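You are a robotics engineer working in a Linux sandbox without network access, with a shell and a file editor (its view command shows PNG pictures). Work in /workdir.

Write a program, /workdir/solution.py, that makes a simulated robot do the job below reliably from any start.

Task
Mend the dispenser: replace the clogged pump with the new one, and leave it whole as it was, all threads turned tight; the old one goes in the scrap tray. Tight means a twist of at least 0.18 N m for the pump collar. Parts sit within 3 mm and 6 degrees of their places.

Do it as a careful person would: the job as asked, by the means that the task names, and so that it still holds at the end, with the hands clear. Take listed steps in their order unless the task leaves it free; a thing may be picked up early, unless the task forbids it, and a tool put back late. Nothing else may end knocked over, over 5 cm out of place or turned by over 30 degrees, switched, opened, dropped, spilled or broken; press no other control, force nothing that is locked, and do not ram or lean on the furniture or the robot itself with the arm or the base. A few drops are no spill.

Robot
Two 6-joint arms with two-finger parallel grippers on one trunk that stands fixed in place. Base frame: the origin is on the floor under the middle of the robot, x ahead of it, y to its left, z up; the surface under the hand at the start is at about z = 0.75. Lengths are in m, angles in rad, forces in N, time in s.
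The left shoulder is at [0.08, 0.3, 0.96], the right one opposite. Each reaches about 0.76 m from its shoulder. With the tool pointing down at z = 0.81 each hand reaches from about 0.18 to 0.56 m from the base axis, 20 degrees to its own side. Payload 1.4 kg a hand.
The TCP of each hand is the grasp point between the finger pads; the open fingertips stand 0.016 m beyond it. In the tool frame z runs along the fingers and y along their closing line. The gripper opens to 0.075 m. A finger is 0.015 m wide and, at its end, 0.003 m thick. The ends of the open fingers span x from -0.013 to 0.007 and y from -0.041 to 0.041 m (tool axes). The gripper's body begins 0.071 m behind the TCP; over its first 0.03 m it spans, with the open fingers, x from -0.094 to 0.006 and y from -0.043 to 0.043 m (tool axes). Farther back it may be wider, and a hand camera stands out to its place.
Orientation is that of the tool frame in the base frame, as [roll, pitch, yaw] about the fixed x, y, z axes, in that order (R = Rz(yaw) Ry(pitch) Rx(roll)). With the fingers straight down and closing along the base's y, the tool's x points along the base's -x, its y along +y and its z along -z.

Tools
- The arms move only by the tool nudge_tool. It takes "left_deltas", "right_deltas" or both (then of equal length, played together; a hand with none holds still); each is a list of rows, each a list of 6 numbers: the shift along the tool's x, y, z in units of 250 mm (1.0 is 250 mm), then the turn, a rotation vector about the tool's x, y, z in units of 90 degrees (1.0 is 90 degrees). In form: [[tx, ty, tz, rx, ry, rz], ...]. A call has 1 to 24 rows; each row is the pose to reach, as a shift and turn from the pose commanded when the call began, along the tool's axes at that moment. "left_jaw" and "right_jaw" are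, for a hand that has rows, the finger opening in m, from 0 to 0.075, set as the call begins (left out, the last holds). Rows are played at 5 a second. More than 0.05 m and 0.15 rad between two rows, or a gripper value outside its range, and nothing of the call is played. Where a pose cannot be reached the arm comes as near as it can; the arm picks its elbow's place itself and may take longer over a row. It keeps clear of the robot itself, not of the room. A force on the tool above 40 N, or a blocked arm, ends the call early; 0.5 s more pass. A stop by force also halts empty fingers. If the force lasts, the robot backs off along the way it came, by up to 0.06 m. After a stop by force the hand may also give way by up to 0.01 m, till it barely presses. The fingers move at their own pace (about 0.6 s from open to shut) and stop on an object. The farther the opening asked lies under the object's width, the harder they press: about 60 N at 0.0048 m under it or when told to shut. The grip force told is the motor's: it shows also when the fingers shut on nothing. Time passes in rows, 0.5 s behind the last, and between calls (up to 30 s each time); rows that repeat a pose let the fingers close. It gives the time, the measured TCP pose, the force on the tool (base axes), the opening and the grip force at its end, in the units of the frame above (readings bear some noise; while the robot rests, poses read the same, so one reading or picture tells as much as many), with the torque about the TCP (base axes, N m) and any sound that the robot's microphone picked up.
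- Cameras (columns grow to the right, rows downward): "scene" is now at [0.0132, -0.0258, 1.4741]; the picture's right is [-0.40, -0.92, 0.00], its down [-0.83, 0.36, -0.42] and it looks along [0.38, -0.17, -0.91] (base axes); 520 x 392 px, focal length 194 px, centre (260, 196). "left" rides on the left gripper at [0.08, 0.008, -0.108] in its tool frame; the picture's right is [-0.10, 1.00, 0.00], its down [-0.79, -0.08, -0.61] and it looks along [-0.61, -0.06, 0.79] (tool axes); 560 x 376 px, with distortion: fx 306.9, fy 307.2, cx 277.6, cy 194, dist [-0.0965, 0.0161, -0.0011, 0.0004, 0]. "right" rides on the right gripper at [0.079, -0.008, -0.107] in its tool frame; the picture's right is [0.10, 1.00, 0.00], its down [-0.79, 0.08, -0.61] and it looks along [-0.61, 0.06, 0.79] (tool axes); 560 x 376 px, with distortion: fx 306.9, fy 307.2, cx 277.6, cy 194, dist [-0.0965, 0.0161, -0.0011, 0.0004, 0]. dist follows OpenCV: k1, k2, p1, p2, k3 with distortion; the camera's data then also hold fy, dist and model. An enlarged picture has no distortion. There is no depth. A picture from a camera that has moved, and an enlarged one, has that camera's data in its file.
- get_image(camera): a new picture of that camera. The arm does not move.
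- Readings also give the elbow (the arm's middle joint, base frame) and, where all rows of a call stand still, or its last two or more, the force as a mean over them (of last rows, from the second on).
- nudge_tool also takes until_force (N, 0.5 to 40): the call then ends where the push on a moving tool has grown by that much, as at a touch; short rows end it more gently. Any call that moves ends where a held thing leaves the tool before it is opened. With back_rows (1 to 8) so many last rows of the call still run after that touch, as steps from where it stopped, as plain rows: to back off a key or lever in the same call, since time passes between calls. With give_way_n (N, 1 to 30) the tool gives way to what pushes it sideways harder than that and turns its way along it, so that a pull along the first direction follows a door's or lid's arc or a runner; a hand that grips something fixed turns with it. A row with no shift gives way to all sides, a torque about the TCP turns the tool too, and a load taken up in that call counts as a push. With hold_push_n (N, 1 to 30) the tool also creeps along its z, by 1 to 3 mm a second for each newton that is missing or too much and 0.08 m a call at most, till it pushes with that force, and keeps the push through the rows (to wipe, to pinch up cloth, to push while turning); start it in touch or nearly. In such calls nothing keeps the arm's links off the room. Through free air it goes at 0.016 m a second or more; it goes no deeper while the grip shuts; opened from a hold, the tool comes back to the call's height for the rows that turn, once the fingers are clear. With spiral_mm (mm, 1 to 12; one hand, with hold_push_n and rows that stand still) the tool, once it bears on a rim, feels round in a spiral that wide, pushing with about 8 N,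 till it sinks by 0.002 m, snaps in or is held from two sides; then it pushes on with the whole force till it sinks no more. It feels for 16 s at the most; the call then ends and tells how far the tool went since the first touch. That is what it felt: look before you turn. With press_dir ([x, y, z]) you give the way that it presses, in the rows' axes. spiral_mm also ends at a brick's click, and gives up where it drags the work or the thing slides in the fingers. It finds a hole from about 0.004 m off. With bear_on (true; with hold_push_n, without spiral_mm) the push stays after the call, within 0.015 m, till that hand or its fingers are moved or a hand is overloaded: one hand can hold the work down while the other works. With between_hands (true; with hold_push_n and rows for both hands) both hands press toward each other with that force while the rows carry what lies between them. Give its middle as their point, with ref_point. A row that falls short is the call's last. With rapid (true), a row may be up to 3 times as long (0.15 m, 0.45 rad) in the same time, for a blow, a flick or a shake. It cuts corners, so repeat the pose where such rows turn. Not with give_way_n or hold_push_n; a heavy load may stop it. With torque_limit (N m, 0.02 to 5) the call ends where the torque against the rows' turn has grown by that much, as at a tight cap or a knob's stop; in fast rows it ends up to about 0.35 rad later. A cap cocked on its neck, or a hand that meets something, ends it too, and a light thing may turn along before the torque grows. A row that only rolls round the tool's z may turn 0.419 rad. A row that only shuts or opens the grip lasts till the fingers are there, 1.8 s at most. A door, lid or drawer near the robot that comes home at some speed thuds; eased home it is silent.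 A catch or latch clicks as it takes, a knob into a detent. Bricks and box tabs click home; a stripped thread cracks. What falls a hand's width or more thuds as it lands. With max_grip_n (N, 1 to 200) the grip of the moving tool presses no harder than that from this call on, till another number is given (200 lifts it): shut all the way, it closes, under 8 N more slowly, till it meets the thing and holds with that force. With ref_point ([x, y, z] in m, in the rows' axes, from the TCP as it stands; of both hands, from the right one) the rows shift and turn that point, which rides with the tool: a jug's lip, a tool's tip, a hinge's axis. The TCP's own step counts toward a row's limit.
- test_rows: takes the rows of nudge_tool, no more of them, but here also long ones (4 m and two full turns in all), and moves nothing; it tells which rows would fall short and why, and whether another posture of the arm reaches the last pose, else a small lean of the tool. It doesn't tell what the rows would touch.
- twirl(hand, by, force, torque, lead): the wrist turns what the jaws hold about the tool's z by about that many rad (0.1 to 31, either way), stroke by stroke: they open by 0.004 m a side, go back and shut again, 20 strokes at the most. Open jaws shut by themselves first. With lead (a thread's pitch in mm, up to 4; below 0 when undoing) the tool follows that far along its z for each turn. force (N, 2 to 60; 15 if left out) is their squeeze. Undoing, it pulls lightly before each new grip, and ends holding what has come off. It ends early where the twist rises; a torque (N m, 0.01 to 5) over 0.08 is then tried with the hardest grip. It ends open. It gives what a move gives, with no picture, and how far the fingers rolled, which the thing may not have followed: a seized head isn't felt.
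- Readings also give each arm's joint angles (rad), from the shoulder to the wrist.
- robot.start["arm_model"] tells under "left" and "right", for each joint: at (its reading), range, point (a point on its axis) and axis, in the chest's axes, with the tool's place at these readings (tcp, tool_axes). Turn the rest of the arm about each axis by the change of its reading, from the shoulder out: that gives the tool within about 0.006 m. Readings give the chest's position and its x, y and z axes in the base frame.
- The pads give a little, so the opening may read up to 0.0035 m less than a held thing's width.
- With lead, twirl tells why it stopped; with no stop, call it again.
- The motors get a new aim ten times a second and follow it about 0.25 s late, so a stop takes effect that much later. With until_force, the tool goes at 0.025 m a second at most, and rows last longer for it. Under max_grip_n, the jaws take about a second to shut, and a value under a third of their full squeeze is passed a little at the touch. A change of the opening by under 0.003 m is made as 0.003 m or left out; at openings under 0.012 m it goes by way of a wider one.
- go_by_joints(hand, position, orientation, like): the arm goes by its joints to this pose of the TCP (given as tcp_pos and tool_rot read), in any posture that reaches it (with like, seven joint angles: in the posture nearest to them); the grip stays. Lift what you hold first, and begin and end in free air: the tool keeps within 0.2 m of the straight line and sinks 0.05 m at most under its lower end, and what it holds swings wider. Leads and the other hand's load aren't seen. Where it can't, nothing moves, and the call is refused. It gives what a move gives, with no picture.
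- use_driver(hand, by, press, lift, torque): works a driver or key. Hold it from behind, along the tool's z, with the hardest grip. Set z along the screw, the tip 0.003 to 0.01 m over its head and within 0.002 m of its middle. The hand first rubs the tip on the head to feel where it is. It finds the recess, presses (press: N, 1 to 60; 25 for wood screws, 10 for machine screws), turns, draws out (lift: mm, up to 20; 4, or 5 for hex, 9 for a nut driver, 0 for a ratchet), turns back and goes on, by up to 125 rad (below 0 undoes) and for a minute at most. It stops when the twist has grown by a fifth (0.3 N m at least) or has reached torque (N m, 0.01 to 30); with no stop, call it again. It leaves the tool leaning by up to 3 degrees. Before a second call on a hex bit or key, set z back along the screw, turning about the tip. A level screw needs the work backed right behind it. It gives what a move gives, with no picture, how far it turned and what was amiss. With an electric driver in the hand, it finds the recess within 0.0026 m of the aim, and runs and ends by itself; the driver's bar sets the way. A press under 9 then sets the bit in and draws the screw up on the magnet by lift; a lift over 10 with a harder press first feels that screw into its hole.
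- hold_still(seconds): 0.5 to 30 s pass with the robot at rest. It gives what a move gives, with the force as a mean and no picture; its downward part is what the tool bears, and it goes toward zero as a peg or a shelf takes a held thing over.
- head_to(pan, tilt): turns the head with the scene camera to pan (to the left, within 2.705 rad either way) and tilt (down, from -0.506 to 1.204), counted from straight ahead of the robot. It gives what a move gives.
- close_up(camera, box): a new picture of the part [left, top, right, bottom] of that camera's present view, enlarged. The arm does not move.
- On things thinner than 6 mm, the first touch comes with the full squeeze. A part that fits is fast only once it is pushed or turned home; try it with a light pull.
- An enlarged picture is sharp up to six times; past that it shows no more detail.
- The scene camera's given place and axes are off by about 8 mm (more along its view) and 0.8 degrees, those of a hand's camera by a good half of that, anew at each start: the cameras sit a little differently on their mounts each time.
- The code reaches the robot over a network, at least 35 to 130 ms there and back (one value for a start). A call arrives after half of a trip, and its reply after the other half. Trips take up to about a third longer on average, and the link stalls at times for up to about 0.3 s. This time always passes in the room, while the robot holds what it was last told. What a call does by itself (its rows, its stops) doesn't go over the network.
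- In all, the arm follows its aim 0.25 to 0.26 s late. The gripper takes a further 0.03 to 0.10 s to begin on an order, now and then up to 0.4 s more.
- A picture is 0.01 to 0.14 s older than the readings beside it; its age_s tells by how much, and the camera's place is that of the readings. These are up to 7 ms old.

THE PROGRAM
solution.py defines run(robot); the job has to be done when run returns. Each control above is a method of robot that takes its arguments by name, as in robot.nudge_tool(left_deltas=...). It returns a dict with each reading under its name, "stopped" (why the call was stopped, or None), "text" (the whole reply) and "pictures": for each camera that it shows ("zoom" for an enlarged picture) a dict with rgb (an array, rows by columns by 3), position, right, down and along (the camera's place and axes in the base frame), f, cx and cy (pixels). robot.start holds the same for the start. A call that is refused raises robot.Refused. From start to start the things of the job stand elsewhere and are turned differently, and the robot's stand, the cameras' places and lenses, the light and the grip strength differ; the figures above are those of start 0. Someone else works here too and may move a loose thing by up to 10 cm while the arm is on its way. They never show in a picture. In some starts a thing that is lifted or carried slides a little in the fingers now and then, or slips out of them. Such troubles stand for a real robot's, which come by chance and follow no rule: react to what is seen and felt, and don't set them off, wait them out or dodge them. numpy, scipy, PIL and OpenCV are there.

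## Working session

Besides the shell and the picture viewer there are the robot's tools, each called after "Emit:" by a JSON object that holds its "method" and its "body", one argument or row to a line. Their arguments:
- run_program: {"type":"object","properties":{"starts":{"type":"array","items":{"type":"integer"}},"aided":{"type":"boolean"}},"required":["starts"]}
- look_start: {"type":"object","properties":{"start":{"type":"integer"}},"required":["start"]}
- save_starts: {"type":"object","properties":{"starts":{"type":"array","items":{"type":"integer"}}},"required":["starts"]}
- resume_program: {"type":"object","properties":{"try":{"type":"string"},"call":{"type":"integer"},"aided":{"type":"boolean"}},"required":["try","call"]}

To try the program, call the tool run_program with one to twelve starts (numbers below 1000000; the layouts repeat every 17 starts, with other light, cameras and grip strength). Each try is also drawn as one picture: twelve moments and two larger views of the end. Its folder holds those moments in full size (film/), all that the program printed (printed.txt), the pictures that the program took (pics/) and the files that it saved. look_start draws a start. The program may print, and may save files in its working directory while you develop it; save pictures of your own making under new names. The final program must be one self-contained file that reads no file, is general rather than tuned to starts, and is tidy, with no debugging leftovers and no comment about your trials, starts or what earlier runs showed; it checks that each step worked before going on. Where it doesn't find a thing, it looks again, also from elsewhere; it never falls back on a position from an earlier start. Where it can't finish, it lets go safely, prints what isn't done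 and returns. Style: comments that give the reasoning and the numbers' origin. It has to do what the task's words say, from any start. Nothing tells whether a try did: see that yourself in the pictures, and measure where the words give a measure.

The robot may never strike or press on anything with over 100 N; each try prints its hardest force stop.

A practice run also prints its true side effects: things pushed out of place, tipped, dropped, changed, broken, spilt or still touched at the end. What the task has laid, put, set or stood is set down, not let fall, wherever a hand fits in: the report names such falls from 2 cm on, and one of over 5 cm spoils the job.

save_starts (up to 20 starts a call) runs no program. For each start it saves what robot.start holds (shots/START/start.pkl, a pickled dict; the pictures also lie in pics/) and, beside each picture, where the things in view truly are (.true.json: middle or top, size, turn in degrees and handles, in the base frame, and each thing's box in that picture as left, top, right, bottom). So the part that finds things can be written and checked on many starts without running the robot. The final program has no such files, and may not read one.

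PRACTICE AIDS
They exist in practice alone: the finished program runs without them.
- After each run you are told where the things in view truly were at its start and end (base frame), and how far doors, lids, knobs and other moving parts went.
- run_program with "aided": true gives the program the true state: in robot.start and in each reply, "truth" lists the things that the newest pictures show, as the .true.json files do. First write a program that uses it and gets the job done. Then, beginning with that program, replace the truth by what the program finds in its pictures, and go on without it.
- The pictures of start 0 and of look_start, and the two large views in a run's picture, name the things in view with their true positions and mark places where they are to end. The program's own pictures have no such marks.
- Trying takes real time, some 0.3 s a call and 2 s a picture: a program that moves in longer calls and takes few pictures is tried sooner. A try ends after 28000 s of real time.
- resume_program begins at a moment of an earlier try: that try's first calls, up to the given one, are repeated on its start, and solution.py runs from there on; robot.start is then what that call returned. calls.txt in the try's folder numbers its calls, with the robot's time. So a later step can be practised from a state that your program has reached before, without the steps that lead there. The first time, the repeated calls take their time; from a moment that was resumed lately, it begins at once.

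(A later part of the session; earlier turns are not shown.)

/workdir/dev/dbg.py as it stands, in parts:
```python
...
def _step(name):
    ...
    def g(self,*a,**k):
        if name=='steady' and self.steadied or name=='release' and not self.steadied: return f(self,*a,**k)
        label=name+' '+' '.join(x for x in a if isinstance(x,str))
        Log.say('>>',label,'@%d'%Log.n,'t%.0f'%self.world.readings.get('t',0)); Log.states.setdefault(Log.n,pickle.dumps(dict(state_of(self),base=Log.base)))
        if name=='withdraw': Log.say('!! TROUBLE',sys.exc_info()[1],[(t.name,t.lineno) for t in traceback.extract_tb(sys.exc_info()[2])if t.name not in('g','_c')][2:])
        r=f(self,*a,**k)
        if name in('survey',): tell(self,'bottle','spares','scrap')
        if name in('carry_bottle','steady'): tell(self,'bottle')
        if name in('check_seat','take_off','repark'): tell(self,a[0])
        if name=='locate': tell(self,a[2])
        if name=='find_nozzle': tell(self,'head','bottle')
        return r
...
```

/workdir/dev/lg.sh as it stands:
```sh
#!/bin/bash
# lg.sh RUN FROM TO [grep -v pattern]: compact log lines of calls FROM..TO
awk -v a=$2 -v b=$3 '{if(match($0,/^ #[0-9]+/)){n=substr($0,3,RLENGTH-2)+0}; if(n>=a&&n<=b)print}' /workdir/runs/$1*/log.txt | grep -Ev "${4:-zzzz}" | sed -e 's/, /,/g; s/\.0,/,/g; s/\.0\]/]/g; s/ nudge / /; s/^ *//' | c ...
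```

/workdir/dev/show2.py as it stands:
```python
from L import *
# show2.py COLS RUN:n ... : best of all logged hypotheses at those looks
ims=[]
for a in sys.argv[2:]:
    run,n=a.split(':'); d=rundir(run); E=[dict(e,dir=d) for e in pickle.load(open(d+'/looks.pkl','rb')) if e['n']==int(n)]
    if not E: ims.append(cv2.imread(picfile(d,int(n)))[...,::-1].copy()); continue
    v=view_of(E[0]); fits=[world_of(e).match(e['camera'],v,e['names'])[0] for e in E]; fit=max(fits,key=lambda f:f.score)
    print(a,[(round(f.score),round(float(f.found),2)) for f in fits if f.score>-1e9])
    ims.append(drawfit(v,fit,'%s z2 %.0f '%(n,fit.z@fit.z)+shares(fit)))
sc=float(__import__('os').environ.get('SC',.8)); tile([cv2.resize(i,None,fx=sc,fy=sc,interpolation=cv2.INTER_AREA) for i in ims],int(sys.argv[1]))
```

Emit:
{"method": "run_program", "body": {
  "starts": [11,12,13,14,100003,480121,51,52,53,54,55,56]
}}

```text
start 11: the program ran to its end; ended at 1323 s after 1003 calls; force stops 0; side effects: none; picture: runs/026_start11/film.png
truly, at the start (base frame, m): hand wash dispenser middle [0.531, 0.244, 0.81], turned -48.0 degrees; pump head middle [0.528, 0.241, 0.904], turned -48.0 degrees; pump collar middle [0.531, 0.244, 0.867], turned -48.0 degrees; dust cover middle [0.531, 0.244, 0.884], turned -48.0 degrees; clogged pump middle [0.531, 0.244, 0.839], turned -48.0 degrees; disp scrap top [0.415, -0.298, 0.754], turned -118.0 degrees; scrap tray middle [0.415, -0.298, 0.759], turned -118.0 degrees; green spares tray middle [0.5, 0.4, 0.793], turned -96.0 degrees; crumpled wet wipe middle [0.644, -0.176, 0.762], its own corners [[0.578, -0.137, 0.778], [0.61, -0.213, 0.753], [0.68, -0.23, 0.77], [0.669, -0.133, 0.753]], 54% lying open; fresh wet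 wipe middle [0.69, -0.291, 0.76], its own corners [[0.614, -0.272, 0.76], [0.615, -0.31, 0.76], [0.765, -0.31, 0.76], [0.764, -0.272, 0.76]], 65% lying open; pack of wet wipes middle [0.69, -0.292, 0.759]; leaflet middle [0.701, 0.131, 0.883], turned -93.0 degrees; plastic basket middle [0.723, -0.243, 0.788], turned -90.0 degrees; dish cloth middle [0.593, -0.592, 0.751], its own corners [[0.498, -0.493, 0.751], [0.493, -0.681, 0.751], [0.681, -0.688, 0.751], [0.687, -0.5, 0.751]], 100% lying open; folded wet wipe middle [0.758, -0.17, 0.755], its own corners [[0.725, -0.132, 0.753], [0.724, -0.132, 0.753], [0.725, -0.133, 0.754], [0.726, -0.132, 0.754]], 27% lying open
truly, at the end (base frame, m): hand wash dispenser middle [0.533, 0.244, 0.81], turned -49.0 degrees; new pump middle [0.534, 0.245, 0.839], turned -42.0 degrees; pump head middle [0.531, 0.242, 0.904], turned -48.0 degrees; pump collar middle [0.533, 0.244, 0.867], turned -49.0 degrees; dust cover middle [0.533, 0.244, 0.884], turned -87.0 degrees; clogged pump middle [0.411, -0.299, 0.764], turned 160.0 degrees; disp scrap top [0.415, -0.298, 0.754], turned -118.0 degrees; scrap tray middle [0.415, -0.298, 0.759], turned -118.0 degrees; green spares tray middle [0.499, 0.401, 0.793], turned -96.0 degrees; dish cloth middle [0.593, -0.592, 0.751], its own corners [[0.498, -0.493, 0.751], [0.493, -0.681, 0.751], [0.681, -0.688, 0.751], [0.687, -0.5, 0.751]], 100% lying open
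the head does not go on; looking again
the head slipped out of the left hand; looking again
the head does not go on; looking again
the head does not go on; looking again
there is no room to take the bottle; looking again
the dispenser is mended

start 12: the program ran to its end; ended at 602 s after 424 calls; force stops 0; side effects: none; picture: runs/026_start12/film.png
truly, at the start (base frame, m): hand wash dispenser middle [0.417, -0.098, 0.81], turned -54.0 degrees; new pump middle [0.393, 0.188, 0.826], turned -77.0 degrees; pump head middle [0.413, -0.101, 0.904], turned -54.0 degrees; pump collar middle [0.417, -0.098, 0.867], turned -54.0 degrees; dust cover middle [0.417, -0.098, 0.884], turned -54.0 degrees; disp scrap top [0.377, -0.457, 0.754], turned -99.0 degrees; green spares tray middle [0.393, 0.188, 0.793], turned -77.0 degrees; scrap tray middle [0.377, -0.457, 0.759], turned -99.0 degrees; crumpled wet wipe middle [0.594, -0.326, 0.762], its own corners [[0.528, -0.287, 0.778], [0.56, -0.363, 0.753], [0.63, -0.38, 0.77], [0.619, -0.283, 0.753]], 54% lying open; fresh wet wipe middle [0.64, -0.441, 0.76], its own corners [[0.564, -0.422, 0.76], [0.565, -0.46, 0.76], [0.715, -0.46, 0.76], [0.714, -0.422, 0.76]], 65% lying open; pack of wet wipes middle [0.64, -0.442, 0.759]; plastic basket middle [0.673, -0.393, 0.788], turned -90.0 degrees; folded wet wipe middle [0.708, -0.32, 0.755], its own corners [[0.675, -0.282, 0.753], [0.674, -0.282, 0.753], [0.675, -0.283, 0.754], [0.676, -0.282, 0.754]], 27% lying open; leaflet middle [0.646, 0.023, 0.883], turned -90.0 degrees
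truly, at the end (base frame, m): hand wash dispenser middle [0.377, 0.076, 0.81], turned 28.0 degrees; new pump middle [0.393, 0.188, 0.826], turned -77.0 degrees; pump head middle [0.294, 0.246, 0.761], turned 60.0 degrees; pump collar middle [0.456, 0.309, 0.76], turned 69.0 degrees; dust cover middle [0.378, 0.308, 0.789], turned 30.0 degrees; clogged pump middle [0.194, -0.415, 0.758], turned 27.0 degrees; disp scrap top [0.377, -0.457, 0.754], turned -99.0 degrees; scrap tray middle [0.377, -0.457, 0.759], turned -99.0 degrees; green spares tray middle [0.393, 0.188, 0.793], turned -77.0 degrees; crumpled wet wipe middle [0.594, -0.326, 0.762], its own corners [[0.528, -0.287, 0.778], [0.56, -0.363, 0.753], [0.63, -0.38, 0.77], [0.619, -0.283, 0.753]], 54% lying open
the old pump does not rest in the scrap tray; looking again
the old pump does not rest in the scrap tray; looking again
the old pump does not rest in the scrap tray; looking again
the old pump does not rest in the scrap tray; looking again
not done: the new pump is not fitted; the collar is not fitted; the head is not fitted; the cover is not fitted; the old pump was not seen in the scrap tray

start 13: the program ran to its end; ended at 927 s after 713 calls; force stops 0; side effects: none; picture: runs/026_start13/film.png
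truly, at the start (base frame, m): hand wash dispenser middle [0.489, 0.082, 0.81], turned -160.0 degrees; new pump middle [0.491, 0.288, 0.826], turned -67.0 degrees; pump head middle [0.488, 0.086, 0.904], turned -160.0 degrees; pump collar middle [0.489, 0.082, 0.867], turned -160.0 degrees; dust cover middle [0.489, 0.082, 0.884], turned -160.0 degrees; disp scrap top [0.371, -0.328, 0.754], turned -84.0 degrees; scrap tray middle [0.371, -0.328, 0.759], turned -84.0 degrees; green spares tray middle [0.491, 0.288, 0.793], turned -67.0 degrees; crumpled wet wipe middle [0.644, -0.276, 0.762], its own corners [[0.578, -0.237, 0.778], [0.61, -0.313, 0.753], [0.68, -0.33, 0.77], [0.669, -0.233, 0.753]], 54% lying open; fresh wet wipe middle [0.69, -0.391, 0.76], its own corners [[0.614, -0.372, 0.76], [0.615, -0.41, 0.76], [0.765, -0.41, 0.76], [0.764, -0.372, 0.76]], 65% lying open; pack of wet wipes middle [0.69, -0.392, 0.759]; plastic basket middle [0.723, -0.343, 0.788], turned -90.0 degrees; folded wet wipe middle [0.758, -0.27, 0.755], its own corners [[0.725, -0.232, 0.753], [0.724, -0.232, 0.753], [0.725, -0.233, 0.754], [0.726, -0.232, 0.754]], 27% lying open; leaflet middle [0.709, 0.031, 0.883], turned -91.0 degrees
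truly, at the end (base frame, m): hand wash dispenser middle [0.486, 0.075, 0.81], turned -162.0 degrees; new pump middle [0.487, 0.075, 0.839], turned -99.0 degrees; pump head middle [0.485, 0.078, 0.904], turned -161.0 degrees; pump collar middle [0.486, 0.075, 0.867], turned -141.0 degrees; dust cover middle [0.486, 0.075, 0.884], turned -148.0 degrees; clogged pump middle [0.375, -0.354, 0.764], turned 16.0 degrees; disp scrap top [0.371, -0.328, 0.754], turned -84.0 degrees; scrap tray middle [0.371, -0.328, 0.759], turned -84.0 degrees; green spares tray middle [0.49, 0.288, 0.793], turned -67.0 degrees
the old pump does not rest in the scrap tray; looking again
the cover is not where it was; looking again
the dispenser is mended

start 14: the program ran to its end; ended at 1020 s after 717 calls; force stops 0; side effects: none; picture: runs/026_start14/film.png
truly, at the start (base frame, m): hand wash dispenser middle [0.451, 0.198, 0.81], turned -114.0 degrees; new pump middle [0.425, 0.348, 0.826], turned -80.0 degrees; pump head middle [0.447, 0.2, 0.904], turned -114.0 degrees; pump collar middle [0.451, 0.198, 0.867], turned -114.0 degrees; dust cover middle [0.451, 0.198, 0.884], turned -114.0 degrees; disp scrap top [0.33, -0.266, 0.754], turned -120.0 degrees; scrap tray middle [0.33, -0.266, 0.759], turned -120.0 degrees; green spares tray middle [0.425, 0.348, 0.793], turned -80.0 degrees; crumpled wet wipe middle [0.594, -0.176, 0.762], its own corners [[0.528, -0.137, 0.778], [0.56, -0.213, 0.753], [0.63, -0.23, 0.77], [0.619, -0.133, 0.753]], 54% lying open; fresh wet wipe middle [0.64, -0.291, 0.76], its own corners [[0.564, -0.272, 0.76], [0.565, -0.31, 0.76], [0.715, -0.31, 0.76], [0.714, -0.272, 0.76]], 65% lying open; pack of wet wipes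 middle [0.64, -0.292, 0.759]; plastic basket middle [0.673, -0.243, 0.788], turned -90.0 degrees; leaflet middle [0.611, 0.161, 0.883], turned -90.0 degrees; dish cloth middle [0.543, -0.592, 0.751], its own corners [[0.448, -0.493, 0.751], [0.443, -0.681, 0.751], [0.631, -0.688, 0.751], [0.637, -0.5, 0.751]], 100% lying open; folded wet wipe middle [0.708, -0.17, 0.755], its own corners [[0.675, -0.132, 0.753], [0.674, -0.132, 0.753], [0.675, -0.133, 0.754], [0.676, -0.132, 0.754]], 27% lying open
truly, at the end (base frame, m): hand wash dispenser middle [0.445, 0.204, 0.81], turned -113.0 degrees; new pump middle [0.445, 0.204, 0.839], turned -91.0 degrees; pump head middle [0.441, 0.205, 0.904], turned -113.0 degrees; pump collar middle [0.445, 0.204, 0.867], turned -94.0 degrees; dust cover middle [0.445, 0.204, 0.884], turned -142.0 degrees; clogged pump middle [0.327, -0.265, 0.764], turned 159.0 degrees; disp scrap top [0.33, -0.266, 0.754], turned -120.0 degrees; green spares tray middle [0.424, 0.348, 0.793], turned -80.0 degrees; scrap tray middle [0.33, -0.266, 0.759], turned -120.0 degrees; dish cloth middle [0.543, -0.592, 0.751], its own corners [[0.448, -0.493, 0.751], [0.443, -0.681, 0.751], [0.631, -0.688, 0.751], [0.637, -0.5, 0.751]], 100% lying open
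truly, parts that move: spray bottle trigger turns from 0 (shut) to 20 (open) degrees: -0 at the start, -0 to -0 on the way, -0 at the end
the left hand was stopped: stopped in row 4 (left hand): the held thing left the tool; the commanded pose is now the measured one; looking again
the right hand has no free way; looking again
the dispenser is mended

start 100003: the program ran to its end; ended at 976 s after 705 calls; force stops 0; side effects: none; picture: runs/026_start100003/film.png
truly, at the start (base frame, m): hand wash dispenser middle [0.505, 0.114, 0.81], turned -49.0 degrees; new pump middle [0.553, 0.345, 0.826], turned -94.0 degrees; pump head middle [0.502, 0.112, 0.904], turned -49.0 degrees; pump collar middle [0.505, 0.114, 0.867], turned -49.0 degrees; dust cover middle [0.505, 0.114, 0.884], turned -49.0 degrees; clogged pump middle [0.505, 0.114, 0.839], turned -49.0 degrees; disp scrap top [0.493, -0.332, 0.754], turned -81.0 degrees; scrap tray middle [0.493, -0.332, 0.759], turned -81.0 degrees; green spares tray middle [0.553, 0.345, 0.793], turned -94.0 degrees; leaflet middle [0.762, 0.21, 0.883], turned -89.0 degrees; crumpled wet wipe middle [0.744, -0.226, 0.762], its own corners [[0.678, -0.187, 0.778], [0.71, -0.263, 0.753], [0.78, -0.28, 0.77], [0.769, -0.183, 0.753]], 54% lying open; fresh wet wipe middle [0.79, -0.341, 0.76], its own corners [[0.714, -0.322, 0.76], [0.715, -0.36, 0.76], [0.865, -0.36, 0.76], [0.864, -0.322, 0.76]], 65% lying open; pack of wet wipes middle [0.79, -0.342, 0.759]; plastic basket middle [0.823, -0.293, 0.788], turned -90.0 degrees
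truly, at the end (base frame, m): hand wash dispenser middle [0.514, 0.115, 0.81], turned -48.0 degrees; new pump middle [0.514, 0.116, 0.839], turned -17.0 degrees; pump head middle [0.512, 0.113, 0.904], turned -47.0 degrees; pump collar middle [0.514, 0.115, 0.867], turned -86.0 degrees; dust cover middle [0.514, 0.115, 0.884], turned -54.0 degrees; clogged pump middle [0.493, -0.337, 0.764], turned -176.0 degrees; disp scrap top [0.493, -0.332, 0.754], turned -81.0 degrees; scrap tray middle [0.493, -0.332, 0.759], turned -81.0 degrees; green spares tray middle [0.557, 0.348, 0.793], turned -95.0 degrees
the collar does not rest on the table; looking again
there is no room to take the bottle; looking again
the dispenser is mended

start 480121: the program ran to its end; ended at 860 s after 647 calls; force stops 0; side effects: none; picture: runs/026_start480121/film.png
truly, at the start (base frame, m): hand wash dispenser middle [0.3, 0.167, 0.81], turned -66.0 degrees; new pump middle [0.397, 0.393, 0.826], turned -59.0 degrees; pump head middle [0.296, 0.165, 0.904], turned -66.0 degrees; pump collar middle [0.3, 0.167, 0.867], turned -66.0 degrees; dust cover middle [0.3, 0.167, 0.884], turned -66.0 degrees; disp scrap top [0.347, -0.179, 0.754], turned -85.0 degrees; green spares tray middle [0.397, 0.393, 0.793], turned -59.0 degrees; scrap tray middle [0.347, -0.179, 0.759], turned -85.0 degrees; leaflet middle [0.648, 0.222, 0.883], turned -92.0 degrees; crumpled wet wipe middle [0.594, -0.176, 0.762], its own corners [[0.528, -0.137, 0.778], [0.56, -0.213, 0.753], [0.63, -0.23, 0.77], [0.619, -0.133, 0.753]], 54% lying open; fresh wet wipe middle [0.64, -0.291, 0.76], its own corners [[0.564, -0.272, 0.76], [0.565, -0.31, 0.76], [0.715, -0.31, 0.76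], [0.714, -0.272, 0.76]], 65% lying open; pack of wet wipes middle [0.64, -0.292, 0.759]; plastic basket middle [0.673, -0.243, 0.788], turned -90.0 degrees; dish cloth middle [0.543, -0.592, 0.751], its own corners [[0.448, -0.493, 0.751], [0.443, -0.681, 0.751], [0.631, -0.688, 0.751], [0.637, -0.5, 0.751]], 100% lying open; folded wet wipe middle [0.708, -0.17, 0.755], its own corners [[0.675, -0.132, 0.753], [0.674, -0.132, 0.753], [0.675, -0.133, 0.754], [0.676, -0.132, 0.754]], 27% lying open; elbow rub bottle middle [0.801, 0.171, 0.815], turned -94.0 degrees
truly, at the end (base frame, m): hand wash dispenser middle [0.296, 0.171, 0.81], turned -67.0 degrees; new pump middle [0.296, 0.171, 0.839], turned -38.0 degrees; pump head middle [0.292, 0.17, 0.904], turned -67.0 degrees; pump collar middle [0.296, 0.171, 0.867], turned -6.0 degrees; dust cover middle [0.296, 0.171, 0.884], turned -70.0 degrees; clogged pump middle [0.341, -0.182, 0.764], turned -169.0 degrees; disp scrap top [0.347, -0.179, 0.754], turned -85.0 degrees; green spares tray middle [0.396, 0.394, 0.793], turned -59.0 degrees; scrap tray middle [0.347, -0.179, 0.759], turned -85.0 degrees; dish cloth middle [0.543, -0.592, 0.751], its own corners [[0.448, -0.493, 0.751], [0.443, -0.681, 0.751], [0.631, -0.688, 0.751], [0.637, -0.5, 0.751]], 100% lying open
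truly, parts that move: spray bottle trigger turns from 0 (shut) to 20 (open) degrees: -0 at the start, -0 to -0 on the way, -0 at the end
the dispenser is mended

start 51: the program ran to its end; ended at 399 s after 212 calls; force stops 0; side effects: disp head on the floor; picture: runs/026_start51/film.png
truly, at the start (base frame, m): hand wash dispenser middle [0.384, -0.127, 0.81], turned -57.0 degrees; new pump middle [0.422, 0.195, 0.826], turned -82.0 degrees; pump head middle [0.38, -0.129, 0.904], turned -57.0 degrees; pump collar middle [0.384, -0.127, 0.867], turned -57.0 degrees; dust cover middle [0.384, -0.127, 0.884], turned -57.0 degrees; disp scrap top [0.345, -0.354, 0.754], turned -127.0 degrees; scrap tray middle [0.345, -0.354, 0.759], turned -127.0 degrees; green spares tray middle [0.422, 0.195, 0.793], turned -82.0 degrees; crumpled wet wipe middle [0.594, -0.326, 0.762], its own corners [[0.528, -0.287, 0.778], [0.56, -0.363, 0.753], [0.63, -0.38, 0.77], [0.619, -0.283, 0.753]], 54% lying open; pack of wet wipes middle [0.64, -0.442, 0.759]; plastic basket middle [0.673, -0.393, 0.788], turned -90.0 degrees; folded wet wipe middle [0.708, -0.32, 0.755], its own corners [[0.675, -0.282, 0.753], [0.674, -0.282, 0.753], [0.675, -0.283, 0.754], [0.676, -0.282, 0.754]], 27% lying open; leaflet middle [0.634, -0.027, 0.883], turned -85.0 degrees
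truly, at the end (base frame, m): hand wash dispenser middle [0.36, 0.079, 0.81], turned -63.0 degrees; new pump middle [0.422, 0.195, 0.826], turned -82.0 degrees; pump head middle [0.804, 0.483, 0.009], turned 128.0 degrees; pump collar middle [0.36, 0.079, 0.867], turned -63.0 degrees; dust cover middle [0.368, 0.312, 0.789], turned -59.0 degrees; clogged pump middle [0.36, 0.079, 0.839], turned -62.0 degrees; disp scrap top [0.345, -0.354, 0.754], turned -127.0 degrees; scrap tray middle [0.345, -0.354, 0.759], turned -127.0 degrees; green spares tray middle [0.422, 0.195, 0.793], turned -82.0 degrees; crumpled wet wipe middle [0.594, -0.326, 0.762], its own corners [[0.528, -0.287, 0.778], [0.56, -0.363, 0.753], [0.63, -0.38, 0.77], [0.619, -0.283, 0.753]], 54% lying open
there is no room to put the head down; looking again
there is no room to put the head down; looking again
there is no room to put the head down; looking again
there is no room to put the head down; looking again
not done: the new pump is not fitted; the collar is not fitted; the head is not fitted; the cover is not fitted; the old pump was not seen in the scrap tray

start 52: the program ran to its end; ended at 953 s after 758 calls; force stops 0; side effects: none; picture: runs/026_start52/film.png
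truly, at the start (base frame, m): hand wash dispenser middle [0.407, 0.029, 0.81], turned -51.0 degrees; new pump middle [0.49, 0.33, 0.826], turned -56.0 degrees; pump head middle [0.404, 0.027, 0.904], turned -51.0 degrees; pump collar middle [0.407, 0.029, 0.867], turned -51.0 degrees; dust cover middle [0.407, 0.029, 0.884], turned -51.0 degrees; disp scrap top [0.433, -0.36, 0.754], turned -69.0 degrees; scrap tray middle [0.433, -0.36, 0.759], turned -69.0 degrees; green spares tray middle [0.49, 0.33, 0.793], turned -56.0 degrees; crumpled wet wipe middle [0.694, -0.226, 0.762], its own corners [[0.628, -0.187, 0.778], [0.66, -0.263, 0.753], [0.73, -0.28, 0.77], [0.719, -0.183, 0.753]], 54% lying open; fresh wet wipe middle [0.74, -0.341, 0.76], its own corners [[0.664, -0.322, 0.76], [0.665, -0.36, 0.76], [0.815, -0.36, 0.76], [0.814, -0.322, 0.76]], 65% lying open; pack of wet wipes middle [0.74, -0.342, 0.759]; plastic basket middle [0.773, -0.293, 0.788], turned -90.0 degrees; leaflet middle [0.75, 0.085, 0.883], turned -85.0 degrees; folded wet wipe middle [0.808, -0.22, 0.755], its own corners [[0.775, -0.182, 0.753], [0.774, -0.182, 0.753], [0.775, -0.183, 0.754], [0.776, -0.182, 0.754]], 27% lying open; dish cloth middle [0.643, -0.642, 0.751], its own corners [[0.548, -0.543, 0.751], [0.543, -0.731, 0.751], [0.731, -0.738, 0.751], [0.737, -0.55, 0.751]], 100% lying open
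truly, at the end (base frame, m): hand wash dispenser middle [0.4, 0.041, 0.81], turned -49.0 degrees; new pump middle [0.4, 0.042, 0.839], turned -78.0 degrees; pump head middle [0.396, 0.039, 0.904], turned -48.0 degrees; pump collar middle [0.4, 0.041, 0.867], turned -82.0 degrees; dust cover middle [0.4, 0.041, 0.884], turned -94.0 degrees; clogged pump middle [0.449, -0.362, 0.764], turned 30.0 degrees; disp scrap top [0.433, -0.36, 0.754], turned -69.0 degrees; scrap tray middle [0.433, -0.36, 0.759], turned -69.0 degrees; green spares tray middle [0.49, 0.33, 0.793], turned -56.0 degrees
truly, parts that move: spray bottle trigger turns from 0 (shut) to 20 (open) degrees: -0 at the start, -0 to -0 on the way, -0 at the end
something is in the left hand's way; looking again
the old pump is not to be seen in the scrap tray; looking again
the dispenser is mended

start 53: the program ran to its end; ended at 901 s after 704 calls; force stops 0; side effects: none; picture: runs/026_start53/film.png
truly, at the start (base frame, m): hand wash dispenser middle [0.459, 0.171, 0.81], turned -164.0 degrees; new pump middle [0.447, 0.327, 0.826], turned -67.0 degrees; pump head middle [0.458, 0.175, 0.904], turned -164.0 degrees; pump collar middle [0.459, 0.171, 0.867], turned -164.0 degrees; dust cover middle [0.459, 0.171, 0.884], turned -164.0 degrees; clogged pump middle [0.459, 0.171, 0.839], turned -164.0 degrees; disp scrap top [0.367, -0.294, 0.754], turned -105.0 degrees; green spares tray middle [0.446, 0.327, 0.793], turned -67.0 degrees; scrap tray middle [0.367, -0.294, 0.759], turned -105.0 degrees; crumpled wet wipe middle [0.644, -0.226, 0.762], its own corners [[0.578, -0.187, 0.778], [0.61, -0.263, 0.753], [0.68, -0.28, 0.77], [0.669, -0.183, 0.753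]], 54% lying open; fresh wet wipe middle [0.69, -0.341, 0.76], its own corners [[0.614, -0.322, 0.76], [0.615, -0.36, 0.76], [0.765, -0.36, 0.76], [0.764, -0.322, 0.76]], 65% lying open; pack of wet wipes middle [0.69, -0.342, 0.759]; plastic basket middle [0.723, -0.293, 0.788], turned -90.0 degrees; leaflet middle [0.719, 0.16, 0.883], turned -90.0 degrees; folded wet wipe middle [0.758, -0.22, 0.755], its own corners [[0.725, -0.182, 0.753], [0.724, -0.182, 0.753], [0.725, -0.183, 0.754], [0.726, -0.182, 0.754]], 27% lying open; dish cloth middle [0.593, -0.642, 0.751], its own corners [[0.498, -0.543, 0.751], [0.493, -0.731, 0.751], [0.681, -0.738, 0.751], [0.687, -0.55, 0.751]], 100% lying open
truly, at the end (base frame, m): hand wash dispenser middle [0.45, 0.17, 0.81], turned -162.0 degrees; new pump middle [0.45, 0.17, 0.839], turned -12.0 degrees; pump head middle [0.449, 0.175, 0.904], turned -162.0 degrees; pump collar middle [0.45, 0.17, 0.867], turned -118.0 degrees; dust cover middle [0.45, 0.17, 0.884], turned -173.0 degrees; clogged pump middle [0.367, -0.298, 0.764], turned 160.0 degrees; disp scrap top [0.367, -0.294, 0.754], turned -105.0 degrees; scrap tray middle [0.367, -0.294, 0.759], turned -105.0 degrees; green spares tray middle [0.446, 0.327, 0.793], turned -67.0 degrees
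the dispenser is mended

start 54: the program ran to its end; ended at 912 s after 732 calls; force stops 0; side effects: none; picture: runs/026_start54/film.png
truly, at the start (base frame, m): hand wash dispenser middle [0.434, -0.132, 0.81], turned -73.0 degrees; new pump middle [0.547, 0.206, 0.826], turned -64.0 degrees; pump head middle [0.43, -0.133, 0.904], turned -73.0 degrees; pump collar middle [0.434, -0.132, 0.867], turned -73.0 degrees; dust cover middle [0.434, -0.132, 0.884], turned -73.0 degrees; clogged pump middle [0.434, -0.132, 0.839], turned -73.0 degrees; disp scrap top [0.478, -0.396, 0.754], turned -74.0 degrees; scrap tray middle [0.478, -0.396, 0.759], turned -74.0 degrees; green spares tray middle [0.547, 0.206, 0.793], turned -64.0 degrees; crumpled wet wipe middle [0.694, -0.326, 0.762], its own corners [[0.628, -0.287, 0.778], [0.66, -0.363, 0.753], [0.73, -0.38, 0.77], [0.719, -0.283, 0.753]], 54% lying open; pack of wet wipes middle [0.74, -0.442, 0.759]; plastic basket middle [0.773, -0.393, 0.788], turned -90.0 degrees; folded wet wipe middle [0.808, -0.32, 0.755], its own corners [[0.775, -0.282, 0.753], [0.774, -0.282, 0.753], [0.775, -0.283, 0.754], [0.776, -0.282, 0.754]], 27% lying open; leaflet middle [0.754, 0.03, 0.883], turned -93.0 degrees
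truly, at the end (base frame, m): hand wash dispenser middle [0.433, -0.147, 0.81], turned -74.0 degrees; new pump middle [0.432, -0.147, 0.839], turned -98.0 degrees; pump head middle [0.428, -0.148, 0.904], turned -75.0 degrees; pump collar middle [0.433, -0.147, 0.867], turned -80.0 degrees; dust cover middle [0.433, -0.147, 0.884], turned -119.0 degrees; clogged pump middle [0.473, -0.398, 0.764], turned -20.0 degrees; disp scrap top [0.478, -0.397, 0.754], turned -74.0 degrees; scrap tray middle [0.478, -0.397, 0.759], turned -74.0 degrees; green spares tray middle [0.547, 0.206, 0.793], turned -64.0 degrees
the head is not where it was; looking again
the dispenser is mended

start 55: the program ran to its end; ended at 958 s after 701 calls; force stops 0; side effects: none; picture: runs/026_start55/film.png
truly, at the start (base frame, m): hand wash dispenser middle [0.5, 0.136, 0.81], turned -47.0 degrees; pump head middle [0.496, 0.133, 0.904], turned -47.0 degrees; pump collar middle [0.5, 0.136, 0.867], turned -47.0 degrees; dust cover middle [0.5, 0.136, 0.884], turned -47.0 degrees; clogged pump middle [0.5, 0.136, 0.839], turned -47.0 degrees; disp scrap top [0.452, -0.176, 0.754], turned -101.0 degrees; green spares tray middle [0.508, 0.401, 0.793], turned -125.0 degrees; scrap tray middle [0.452, -0.176, 0.759], turned -101.0 degrees; leaflet middle [0.724, 0.231, 0.883], turned -88.0 degrees; crumpled wet wipe middle [0.694, -0.176, 0.762], its own corners [[0.628, -0.137, 0.778], [0.66, -0.213, 0.753], [0.73, -0.23, 0.77], [0.719, -0.133, 0.753]], 54% lying open; fresh wet wipe middle [0.74, -0.291, 0.76], its own corners [[0.664, -0.272, 0.76], [0.665, -0.31, 0.76], [0.815, -0.31, 0.76], [0.814, -0.272, 0.76]], 65% lying open; pack of wet wipes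 middle [0.74, -0.292, 0.759]; plastic basket middle [0.773, -0.243, 0.788], turned -90.0 degrees; dish cloth middle [0.643, -0.592, 0.751], its own corners [[0.548, -0.493, 0.751], [0.543, -0.681, 0.751], [0.731, -0.688, 0.751], [0.737, -0.5, 0.751]], 100% lying open; folded wet wipe middle [0.808, -0.17, 0.755], its own corners [[0.775, -0.132, 0.753], [0.774, -0.132, 0.753], [0.775, -0.133, 0.754], [0.776, -0.132, 0.754]], 27% lying open
truly, at the end (base frame, m): hand wash dispenser middle [0.51, 0.133, 0.81], turned -47.0 degrees; new pump middle [0.51, 0.134, 0.839], turned -166.0 degrees; pump head middle [0.507, 0.131, 0.904], turned -50.0 degrees; pump collar middle [0.51, 0.133, 0.867], turned -5.0 degrees; dust cover middle [0.51, 0.133, 0.884], turned -69.0 degrees; clogged pump middle [0.444, -0.18, 0.764], turned -3.0 degrees; disp scrap top [0.452, -0.176, 0.754], turned -101.0 degrees; green spares tray middle [0.507, 0.401, 0.793], turned -125.0 degrees; scrap tray middle [0.452, -0.176, 0.759], turned -101.0 degrees
truly, parts that move: foot talc flip lid turns from 0 (shut) to 150 (open) degrees: -0 at the start, -0 to -0 on the way, -0 at the end
the dispenser is mended

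start 56: the program ran to its end; ended at 952 s after 723 calls; force stops 0; side effects: none; picture: runs/026_start56/film.png
truly, at the start (base frame, m): hand wash dispenser middle [0.435, 0.193, 0.81], turned -123.0 degrees; new pump middle [0.483, 0.355, 0.826], turned -76.0 degrees; pump head middle [0.432, 0.195, 0.904], turned -123.0 degrees; pump collar middle [0.435, 0.193, 0.867], turned -123.0 degrees; dust cover middle [0.435, 0.193, 0.884], turned -123.0 degrees; clogged pump middle [0.435, 0.193, 0.839], turned -123.0 degrees; disp scrap top [0.457, -0.265, 0.754], turned -91.0 degrees; green spares tray middle [0.483, 0.354, 0.793], turned -76.0 degrees; scrap tray middle [0.457, -0.265, 0.759], turned -91.0 degrees; crumpled wet wipe middle [0.644, -0.226, 0.762], its own corners [[0.578, -0.187, 0.778], [0.61, -0.263, 0.753], [0.68, -0.28, 0.77], [0.669, -0.183, 0.753]], 54% lying open; fresh wet wipe middle [0.69, -0.341, 0.76], its own corners [[0.614, -0.322, 0.76], [0.615, -0.36, 0.76], [0.765, -0.36, 0.76], [0.764, -0.322, 0.76]], 65% lying open; pack of wet wipes middle [0.69, -0.342, 0.759]; leaflet middle [0.693, 0.123, 0.883], turned -87.0 degrees; plastic basket middle [0.723, -0.293, 0.788], turned -90.0 degrees; folded wet wipe middle [0.758, -0.22, 0.755], its own corners [[0.725, -0.182, 0.753], [0.724, -0.182, 0.753], [0.725, -0.183, 0.754], [0.726, -0.182, 0.754]], 27% lying open; dish cloth middle [0.593, -0.642, 0.751], its own corners [[0.498, -0.543, 0.751], [0.493, -0.731, 0.751], [0.681, -0.738, 0.751], [0.687, -0.55, 0.751]], 100% lying open
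truly, at the end (base frame, m): hand wash dispenser middle [0.428, 0.183, 0.81], turned -127.0 degrees; new pump middle [0.429, 0.182, 0.839], turned -79.0 degrees; pump head middle [0.425, 0.185, 0.904], turned -125.0 degrees; pump collar middle [0.428, 0.183, 0.867], turned -89.0 degrees; dust cover middle [0.428, 0.183, 0.884], turned -161.0 degrees; clogged pump middle [0.448, -0.267, 0.764], turned -173.0 degrees; disp scrap top [0.457, -0.265, 0.754], turned -91.0 degrees; green spares tray middle [0.482, 0.354, 0.793], turned -76.0 degrees; scrap tray middle [0.457, -0.265, 0.759], turned -91.0 degrees
the head does not go on; looking again
the dispenser is mended
```

```bash
cd /workdir; for d in runs/026*; do echo "== $(basename $d)"; grep -B1 -E '^!!' $d/log.txt | grep -v '^--' | sed -e 's/, /,/g; s/\.0,/,/g' | tr '\n' ' ' | sed 's/>> withdraw  /\n/g; s/!! TROUBLE//g' | cut -c1-200; grep -E 'heard' $d/log.txt | grep -Ev 'heard: (pop|snap) *$' | sed 's/\(#[0-9]*\).*heard/\1/' | tr '\n' ' '; echo; done | grep -v '^$'
```

```text
== 026_start100003
@220 t370  the collar does not rest on the table [('park',1797),('set_down',1505)] 
@650 t892  there is no room to take the bottle [('carry_home',1701),('carry_bottle',1688),('choose_grip',1398),('best',911)] 
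== 026_start11
@586 t804  the head does not go on [('put_on',1979)] 
@620 t853  the head slipped out of the left hand [('put_on',1963),('line_up',1946),('bring',1484),('inspect',1448),('feel',1444)] 
@708 t958  the head does not go on [('put_on',1979)] 
@802 t1085  the head does not go on [('put_on',1979)] 
@947 t1246  there is no room to take the bottle [('carry_home',1701),('carry_bottle',1688),('choose_grip',1398),('best',911)] 
 #589: thud | stopped in row 15 (left hand): the held thing left the tool; the commanded pose is now the measured one 
== 026_start12
@286 t468  the old pump does not rest in the scrap tray [('scrap_old_pump',1829)] 
@314 t493  the old pump does not rest in the scrap tray [('scrap_old_pump',1829)] 
@344 t520  the old pump does not rest in the scrap tray [('scrap_old_pump',1829)] 
@372 t545  the old pump does not rest in the scrap tray [('scrap_old_pump',1829)] 
== 026_start13
@253 t397  the old pump does not rest in the scrap tray [('scrap_old_pump',1829)] 
@580 t764  the cover is not where it was [('put_on',1959),('fetch',1922),('pick',1886),('take',1418),('must_see',1231)] 
== 026_start14
@35 t61  the left hand was stopped: stopped in row 4 (left hand): the held thing left the tool; the commanded pose is now the measured one [('take_off',1759),('steady',1710),('carry_to',1696),('carry_
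@302 t519  the right hand has no free way [('put_on',1957),('steady',1712),('take_bottle',1681),('take',1415),('travel',1142),('route',1057),('best',911)] 
== 026_start480121
== 026_start51
@110 t186  there is no room to put the head down [('park',1797),('best',911)] 
@128 t229  there is no room to put the head down [('park',1797),('best',911)] 
@141 t260  there is no room to put the head down [('best',911)] 
@154 t291  there is no room to put the head down [('park',1797),('best',911)] 
 #210: thud  #211: thud, thud 
== 026_start52
@134 t201  something is in the left hand's way [('take_off',1761),('unscrew',1871),('take',1427),('settle',1136)] 
@324 t471  the old pump is not to be seen in the scrap tray [('scrap_old_pump',1837)] 
== 026_start53
== 026_start54
@547 t690  the head is not where it was [('put_on',1959),('fetch',1922),('pick',1888),('lift',1479),('inspect',1455),('must_see',1231)] 
== 026_start55
== 026_start56
@556 t760  the head does not go on [('put_on',1979)] 
```

```bash
cd /workdir/dev; ./lg.sh 026_start11 545 622 | cut -c1-150 | awk '!/look/ || !s[$1]++'
```

```text
#545 look left x2.9 z2 1 head 0.88/90
#546 t764 l 1x[-0.7,-1.6,1.3,0.1,-0.3,0.2]  p [368.7,291.5,797.7] F [-0.6,0.4,-0.2] Mz -0.01 w 40.0 g 0 
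#547 t765 l 1x[1.6,-0.4,-0.1,-0.2,0.1,-0.1]  p [368.5,290.3,797] F [0.7,0.2,1.3] Mz -0.02 w 40.0 g 0 
#548 t766 l 1x[1.4,0.8,-0.7,-0.2,0.1,-0.1]  p [365.8,290.7,796] F [0.5,0.1,-0.5] Mz 0.0 w 40.0 g 0 
#549 t766 l 1x[-1.6,0.7,-1.1,-0.1,-0.3,-0.1]  p [365.9,290.8,796] F [-0.4,0.6,-0.8] Mz 0.02 w 40.0 g 0 
#550 t768 l 6x[-0.3,-0,26.7,-0.1,-0.3,-0.1]  p [374,290.3,773.1] F [0.8,0.6,0.4] Mz -0.01 w 40.0 g 0 
#551 look left x2.8 z2 0 head 0.85/90
#552 t769 l 1x[1.8,-0.1,2.5,0.1,0.6,0.2]  p [373.3,291.3,770] F [1,0.4,0.5] Mz 0.03 w 40.0 g 0 
#553 t771 l 1x[0,0,0,0,0,0] {'max_grip_n': 25,'left_jaw': 0.0} p [373.4,290.7,769.4] F [0.2,0.7,0.3] Mz 0.01 w 21.3 g 21 
#554 t773 l 6x[-4.8,1.4,-19.7,0.2,0.1,-0.1]  p [370.8,291.5,785.2] F [-0.3,0.6,-0.8] Mz 0.05 w 21.3 g 22 
#555 look left x2.7 z2 0 head 0.90/67
>> line_up head @555 t773
#556 t777 l 18x[-44,-148,-149,11.1,-1,47.9]  p [367.4,147.4,943.6] F [2.4,-0.9,1.2] Mz -0.01 w 21.3 g 21 
#557 look left x2.8 z2 0 head 0.89/70
#558 t778 l 1x[-2.7,0.6,2.2,0.1,0.2,0.2]  p [368.9,147.3,940.9] F [-1.2,0.9,-1.7] Mz 0.0 w 21.3 g 21 
#559 t779 l 1x[-0.7,-0.7,2.8,-0.1,-0.4,-0.1]  p [371.2,146.3,939.5] F [3.9,-1.8,0.6] Mz -0.03 w 21.3 g 21 
#560 look right x1.6 z2 0 head 0.91/6 bottle 0.86/24 collar 0.67/9 new pump 1.00/11
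#561 look left x1.3 z2 0 head 0.87/32 bottle 0.82/31 collar 0.79/25 new pump 0.75/11
#562 t781 l 1x[1.8,-0.5,4,0.3,0.2,-0.4]  p [370,145.4,936.1] F [1.9,-0.5,0.5] Mz 0.02 w 21.3 g 21 
#563 t782 l 1x[1.2,-0.3,1.4,-0.2,0.1,-0.3]  p [368.3,145.8,932] F [0.9,-0.5,0.4] Mz -0.02 w 21.3 g 21 
#564 t782 l 1x[-1.1,0.9,-2.3,-0.2,-0.2,0.1]  p [368.7,144.9,933.5] F [2.7,-0.8,0.9] Mz -0.06 w 21.3 g 21 
#565 t783 l 1x[0.3,1.2,-1.1,-0.2,-0,-0.1]  p [369.6,145.2,934.5] F [0.5,-0.7,-0.6] Mz 0.0 w 21.3 g 21 
#566 look right x1.6 z2 0 head 0.82/6 bottle 0.84/23 collar 0.67/9 new pump 1.00/11
#567 look left x1.3 z2 1 head 0.79/31 bottle 0.83/31 collar 0.81/26 new pump 0.86/11
#568 t785 l 1x[0.8,1.3,-0.4,-0.1,0.3,0.1]  p [369.8,146.2,934.3] F [0,-0.4,0.1] Mz 0.01 w 21.3 g 22 
#569 t786 l 2x[1.4,-0.4,3.8,0.3,-0.1,-0.1]  p [369.5,146.9,932.6] F [1,-0.1,0] Mz 0.03 w 21.3 g 22 
#570 t787 l 2x[0.6,-0.5,3.9,0.1,-0.2,0]  p [370.1,145,930] F [2.4,-1.2,1.5] Mz -0.03 w 21.3 g 21 
#571 t788 l 2x[2.5,0.2,3.6,0.2,0.2,-0.2]  p [370,147.5,926.2] F [0.2,-0.1,2.6] Mz 0.0 w 21.3 g 21 
#572 t789 l 2x[0.5,-1.2,4,0,0,0.1]  p [369.9,147,925.9] F [0.3,-1,4.1] Mz 0.06 w 21.3 g 21 
#573 t790 l 2x[0.8,-0.9,3.9,0,-0.1,0.1]  p [370,147.2,925.7] F [1.7,-1.1,7.4] Mz -0.03 w 21.3 g 21 
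#574 look right x1.7 z2 1 head 0.67/8 bottle 0.82/22 collar 0.71/10 new pump 0.79/6
#575 t791 l 2x[5.9,-2.5,-1.7,-1.3,1.9,-9.8]  p [367.2,148.3,925.6] F [0.7,0.1,3.6] Mz -0.03 w 21.3 g 21 
#576 t792 l 3x[0.3,-0.6,0.1,4.3,-0.1,19.6]  p [368.3,148,925.5] F [-3.4,1.4,2.7] Mz -0.01 w 21.3 g 21 
#577 t794 l 3x[0.7,0.3,-0.1,-4.4,0,-19.5]  p [367.3,148.1,925.7] F [1.6,0.2,4.8] Mz -0.03 w 21.3 g 21 
#578 t795 l 3x[-0.8,-1.5,-0,4.3,-0.1,19.5]  p [368.8,146.7,925.6] F [-1.4,-1,4.7] Mz 0.04 w 21.3 g 21 
#579 t796 l 3x[1.1,2.3,-0.1,-4.4,0,-19.5]  p [368.3,147.4,925.7] F [0.3,-0.5,5.3] Mz -0.02 w 21.3 g 21 
#580 t797 l 3x[1.4,-3,-0.5,4.3,-0.1,19.5]  p [368.9,146.7,925.8] F [2.5,-0.7,5.6] Mz 0.0 w 21.3 g 20 
#581 t798 l 3x[-2.3,2.9,0.4,-4.4,0,-19.5]  p [367.6,145.7,925.2] F [-3.5,1.9,3.1] Mz -0.08 w 21.3 g 22 
#582 t799 l 3x[3.9,0.5,-0.3,4.4,-0,19.5]  p [369,146.8,925.8] F [2,-0.3,4.3] Mz 0.03 w 21.3 g 21 
#583 t801 l 3x[-3.4,-2,0,-4.4,0,-19.5]  p [366.4,145.2,925.4] F [-1.8,2.6,1.3] Mz -0.11 w 21.3 g 21 
#584 t802 l 3x[-0.6,3.9,0.6,4.4,-0,19.5]  p [369.6,147.6,925.6] F [-0.4,-0.2,3.5] Mz 0.05 w 21.3 g 21 
#585 t803 l 3x[2.9,-3.5,-1,-4.4,0,-19.5]  p [367.8,146.7,925.7] F [2.9,-0.7,4.4] Mz -0.08 w 21.3 g 21 
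#586 t804 l 3x[-5.3,-1.6,1.2,4.4,-0,19.5]  p [368.8,145.8,925.2] F [-2.1,1.7,3.7] Mz 0.03 w 21.3 g 21 
>> withdraw  @586 t804
!! TROUBLE the head does not go on [('put_on',1979)]
#587 t806 l 7x[-7.9,4.3,-28.3,-1.6,-1.6,-0.2]  p [367.6,147.2,940.5] F [0.8,-0.4,-0.8] Mz 0.0 w 21.3 g 21 
#588 look left x2.8 z2 0 head 0.90/73
#589 t811 l 16x[281.8,35.7,-127.9,-32.3,-8.5,-88.5]  p [259.4,417.4,998.2] F [0,-0.3,-0.1] Mz -0.01 w 0.0 g 34 heard: thud | stopped in row 15 (left h
#590 t812 r 1x[0,0,0,0,0,0]  p [352.5,133.3,827.7] F [-0.6,0.6,1.2] Mz 0.0 w 57.5 g 34 
#591 t813 r 1x[0,0,0,0,0,0] {'right_jaw': 0.075} p [352.4,133.4,827.3] F [-1,-1,0.1] Mz 0.01 w 75.0 g 0 
#592 t814 r 6x[-1.3,1.4,-39.8,-0.1,0.3,0.1]  p [322.2,107.5,828.7] F [-0.3,0.2,-0.8] Mz 0.02 w 75.0 g 0 
#593 t816 r 2x[-53,0.8,-9.4,-0.4,1,-0.7]  p [320.6,106.7,883] F [-0.1,0.5,-3.5] Mz -0.02 w 75.0 g 0 
#594 t822 r 24x[-90.1,-382.3,-399.9,58.1,42.4,41.5]  p [262.3,-419.4,1041.7] F [-2.1,2.4,-3.1] Mz -0.01 w 75.0 g 0 
#595 t823 r 4x[18.1,-1.1,35.6,-0,-0,0]  p [264.8,-421.8,1003.2] F [0.3,-0.2,0.5] Mz -0.03 w 75.0 g 0 
>> survey  @595 t823
#596 t824 l 1x[-2.5,2,-0.8,-0.5,-0.5,-0.7]  p [258.5,419.6,998.8] F [0,-0.1,-1.2] Mz -0.01 w 0.0 g 34 
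#597 t824 r 1x[-0,0,-0,0,-0,-0]  p [264.4,-421.7,1004] F [0.3,-0.6,0.8] Mz 0.0 w 75.0 g 0 
#598 t826 head_ l  {'pan': 0,'tilt': 1.1} p [258.4,419.5,998.8] F [0.7,-0.4,-0.4] Mz -0.02 w 0.0 g 34 
#601 look scene x3.8 z2 1 scrap 0.72/50 old pump 0.49/5
#602 look scene x3.8 z2 1 spares 0.79/38
#603 look scene x3.8 z2 1 bottle 0.69/27 collar 0.91/26 new pump 1.00/12
#604 look scene x3.8 z2 1 cover 0.77/16
= bottle est [370.2,147.8,750] yaw -55 tilt 0.0
= spares est [484.9,400.3,750] yaw 84 tilt 0.0
= scrap est [406.6,-303.4,750] yaw 63 tilt 0.0
>> put_on head @604 t826
>> steady  @604 t826
#605 t833 r 24x[271.5,467.2,-19.8,-39.8,-11.8,-52.5] {'right_jaw': 0.075} p [297.6,97.5,899.4] F [0.3,0,1] Mz -0.03 w 75.0 g 0 
#606 t834 r 1x[0,0,0,0,0,0] {'right_jaw': 0.075} p [297.6,97.4,899.4] F [-0.1,-1,0] Mz -0.01 w 75.0 g 0 
#607 look right x1.2 z2 0 bottle 0.87/50 collar 0.98/17 new pump 0.61/5
#608 t839 r 19x[26.8,-5.4,56.6,-1.1,-36.2,-0.5] {'right_jaw': 0.075} p [315.5,107.6,833.6] F [0.7,-0.4,0.3] Mz 0.02 w 75.0 g 0 
#609 look right x1.3 z2 1 bottle 0.90/73 collar 0.97/10 new pump 0.82/6
#610 t840 r 2x[-0.4,0.4,12.8,0.3,-0.8,0.5]  p [326,117.2,833.4] F [0,-0.6,0.9] Mz -0.06 w 75.0 g 0 
#611 look right x1.4 z2 1 bottle 0.93/75 collar 0.89/10 new pump 1.00/6
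#612 t841 r 1x[1.9,-1.3,2.5,0.3,0.2,-0.2]  p [327.2,118.1,831.1] F [-1.5,-2.4,0.9] Mz -0.05 w 75.0 g 0 
#613 t842 r 1x[-1,-0.8,1.6,-0.2,0.1,-0.1]  p [329.4,119.1,831.8] F [-1.5,-2.8,1.9] Mz -0.05 w 75.0 g 0 
#614 t844 r 6x[1.2,-1.1,27.4,-0.2,0.2,-0.3]  p [352,133.5,826.7] F [-0.8,-1.3,0.1] Mz 0.01 w 75.0 g 0 
#615 look right x1.1 z2 0 bottle 0.91/73 collar 0.82/8 new pump 0.83/4
#616 t845 r 1x[1.7,0.7,-1.4,0.4,0.2,-0.2]  p [351.2,134.2,825.5] F [-1,-1.8,4.1] Mz 0.06 w 75.0 g 0 
#617 t847 r 1x[0,0,0,0,0,0] {'max_grip_n': 40,'right_jaw': 0.0} p [350.8,134.6,825.4] F [-0.1,-0.7,1.2] Mz 0.09 w 57.3 g 34 
#618 t849 r 9x[46.6,-10.8,-12.1,0.4,8.1,-4.2]  p [350.6,133.7,823.2] F [-0.7,-0.5,6.2] Mz -0.05 w 57.3 g 34 
#619 look right x1.0 z2 1 bottle 0.90/42 collar 0.96/8 new pump 0.80/3
= bottle est [369.3,147,750] yaw -54 tilt 0.0
>> line_up head @619 t849
#620 t853 l 15x[75.4,-302.3,25.9,29.3,9.4,79.5]  p [374,148.5,942.7] F [-1.2,1.2,-0.6] Mz -0.02 w 0.0 g 34 
>> withdraw  @620 t853
!! TROUBLE the head slipped out of the left hand [('put_on',1963),('line_up',1946),('bring',1484),('inspect',1448),('feel',1444)]
#621 t854 l 1x[-1.5,4.7,0.1,-0.5,-0.2,-0.2]  p [376.5,149.4,943.1] F [-1.1,0.8,0.1] Mz 0.03 w 0.0 g 34 
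#622 t855 l 1x[0,0,0,0,0,0] {'left_jaw': 0.04} p [376.3,149.2,943.1] F [-0.9,-0.1,0.1] Mz 0.03 w 40.0 g 0 
```

```bash
cd /workdir/dev; SC=.9 python3 show2.py 2 026_start11:566 026_start11:567 026_start11:574 026_start11:557
```

```text
026_start11:566 [(50, 0.82)]
026_start11:567 [(100, 0.82)]
026_start11:574 [(49, 0.76)]
026_start11:557 [(70, 0.89)]
```

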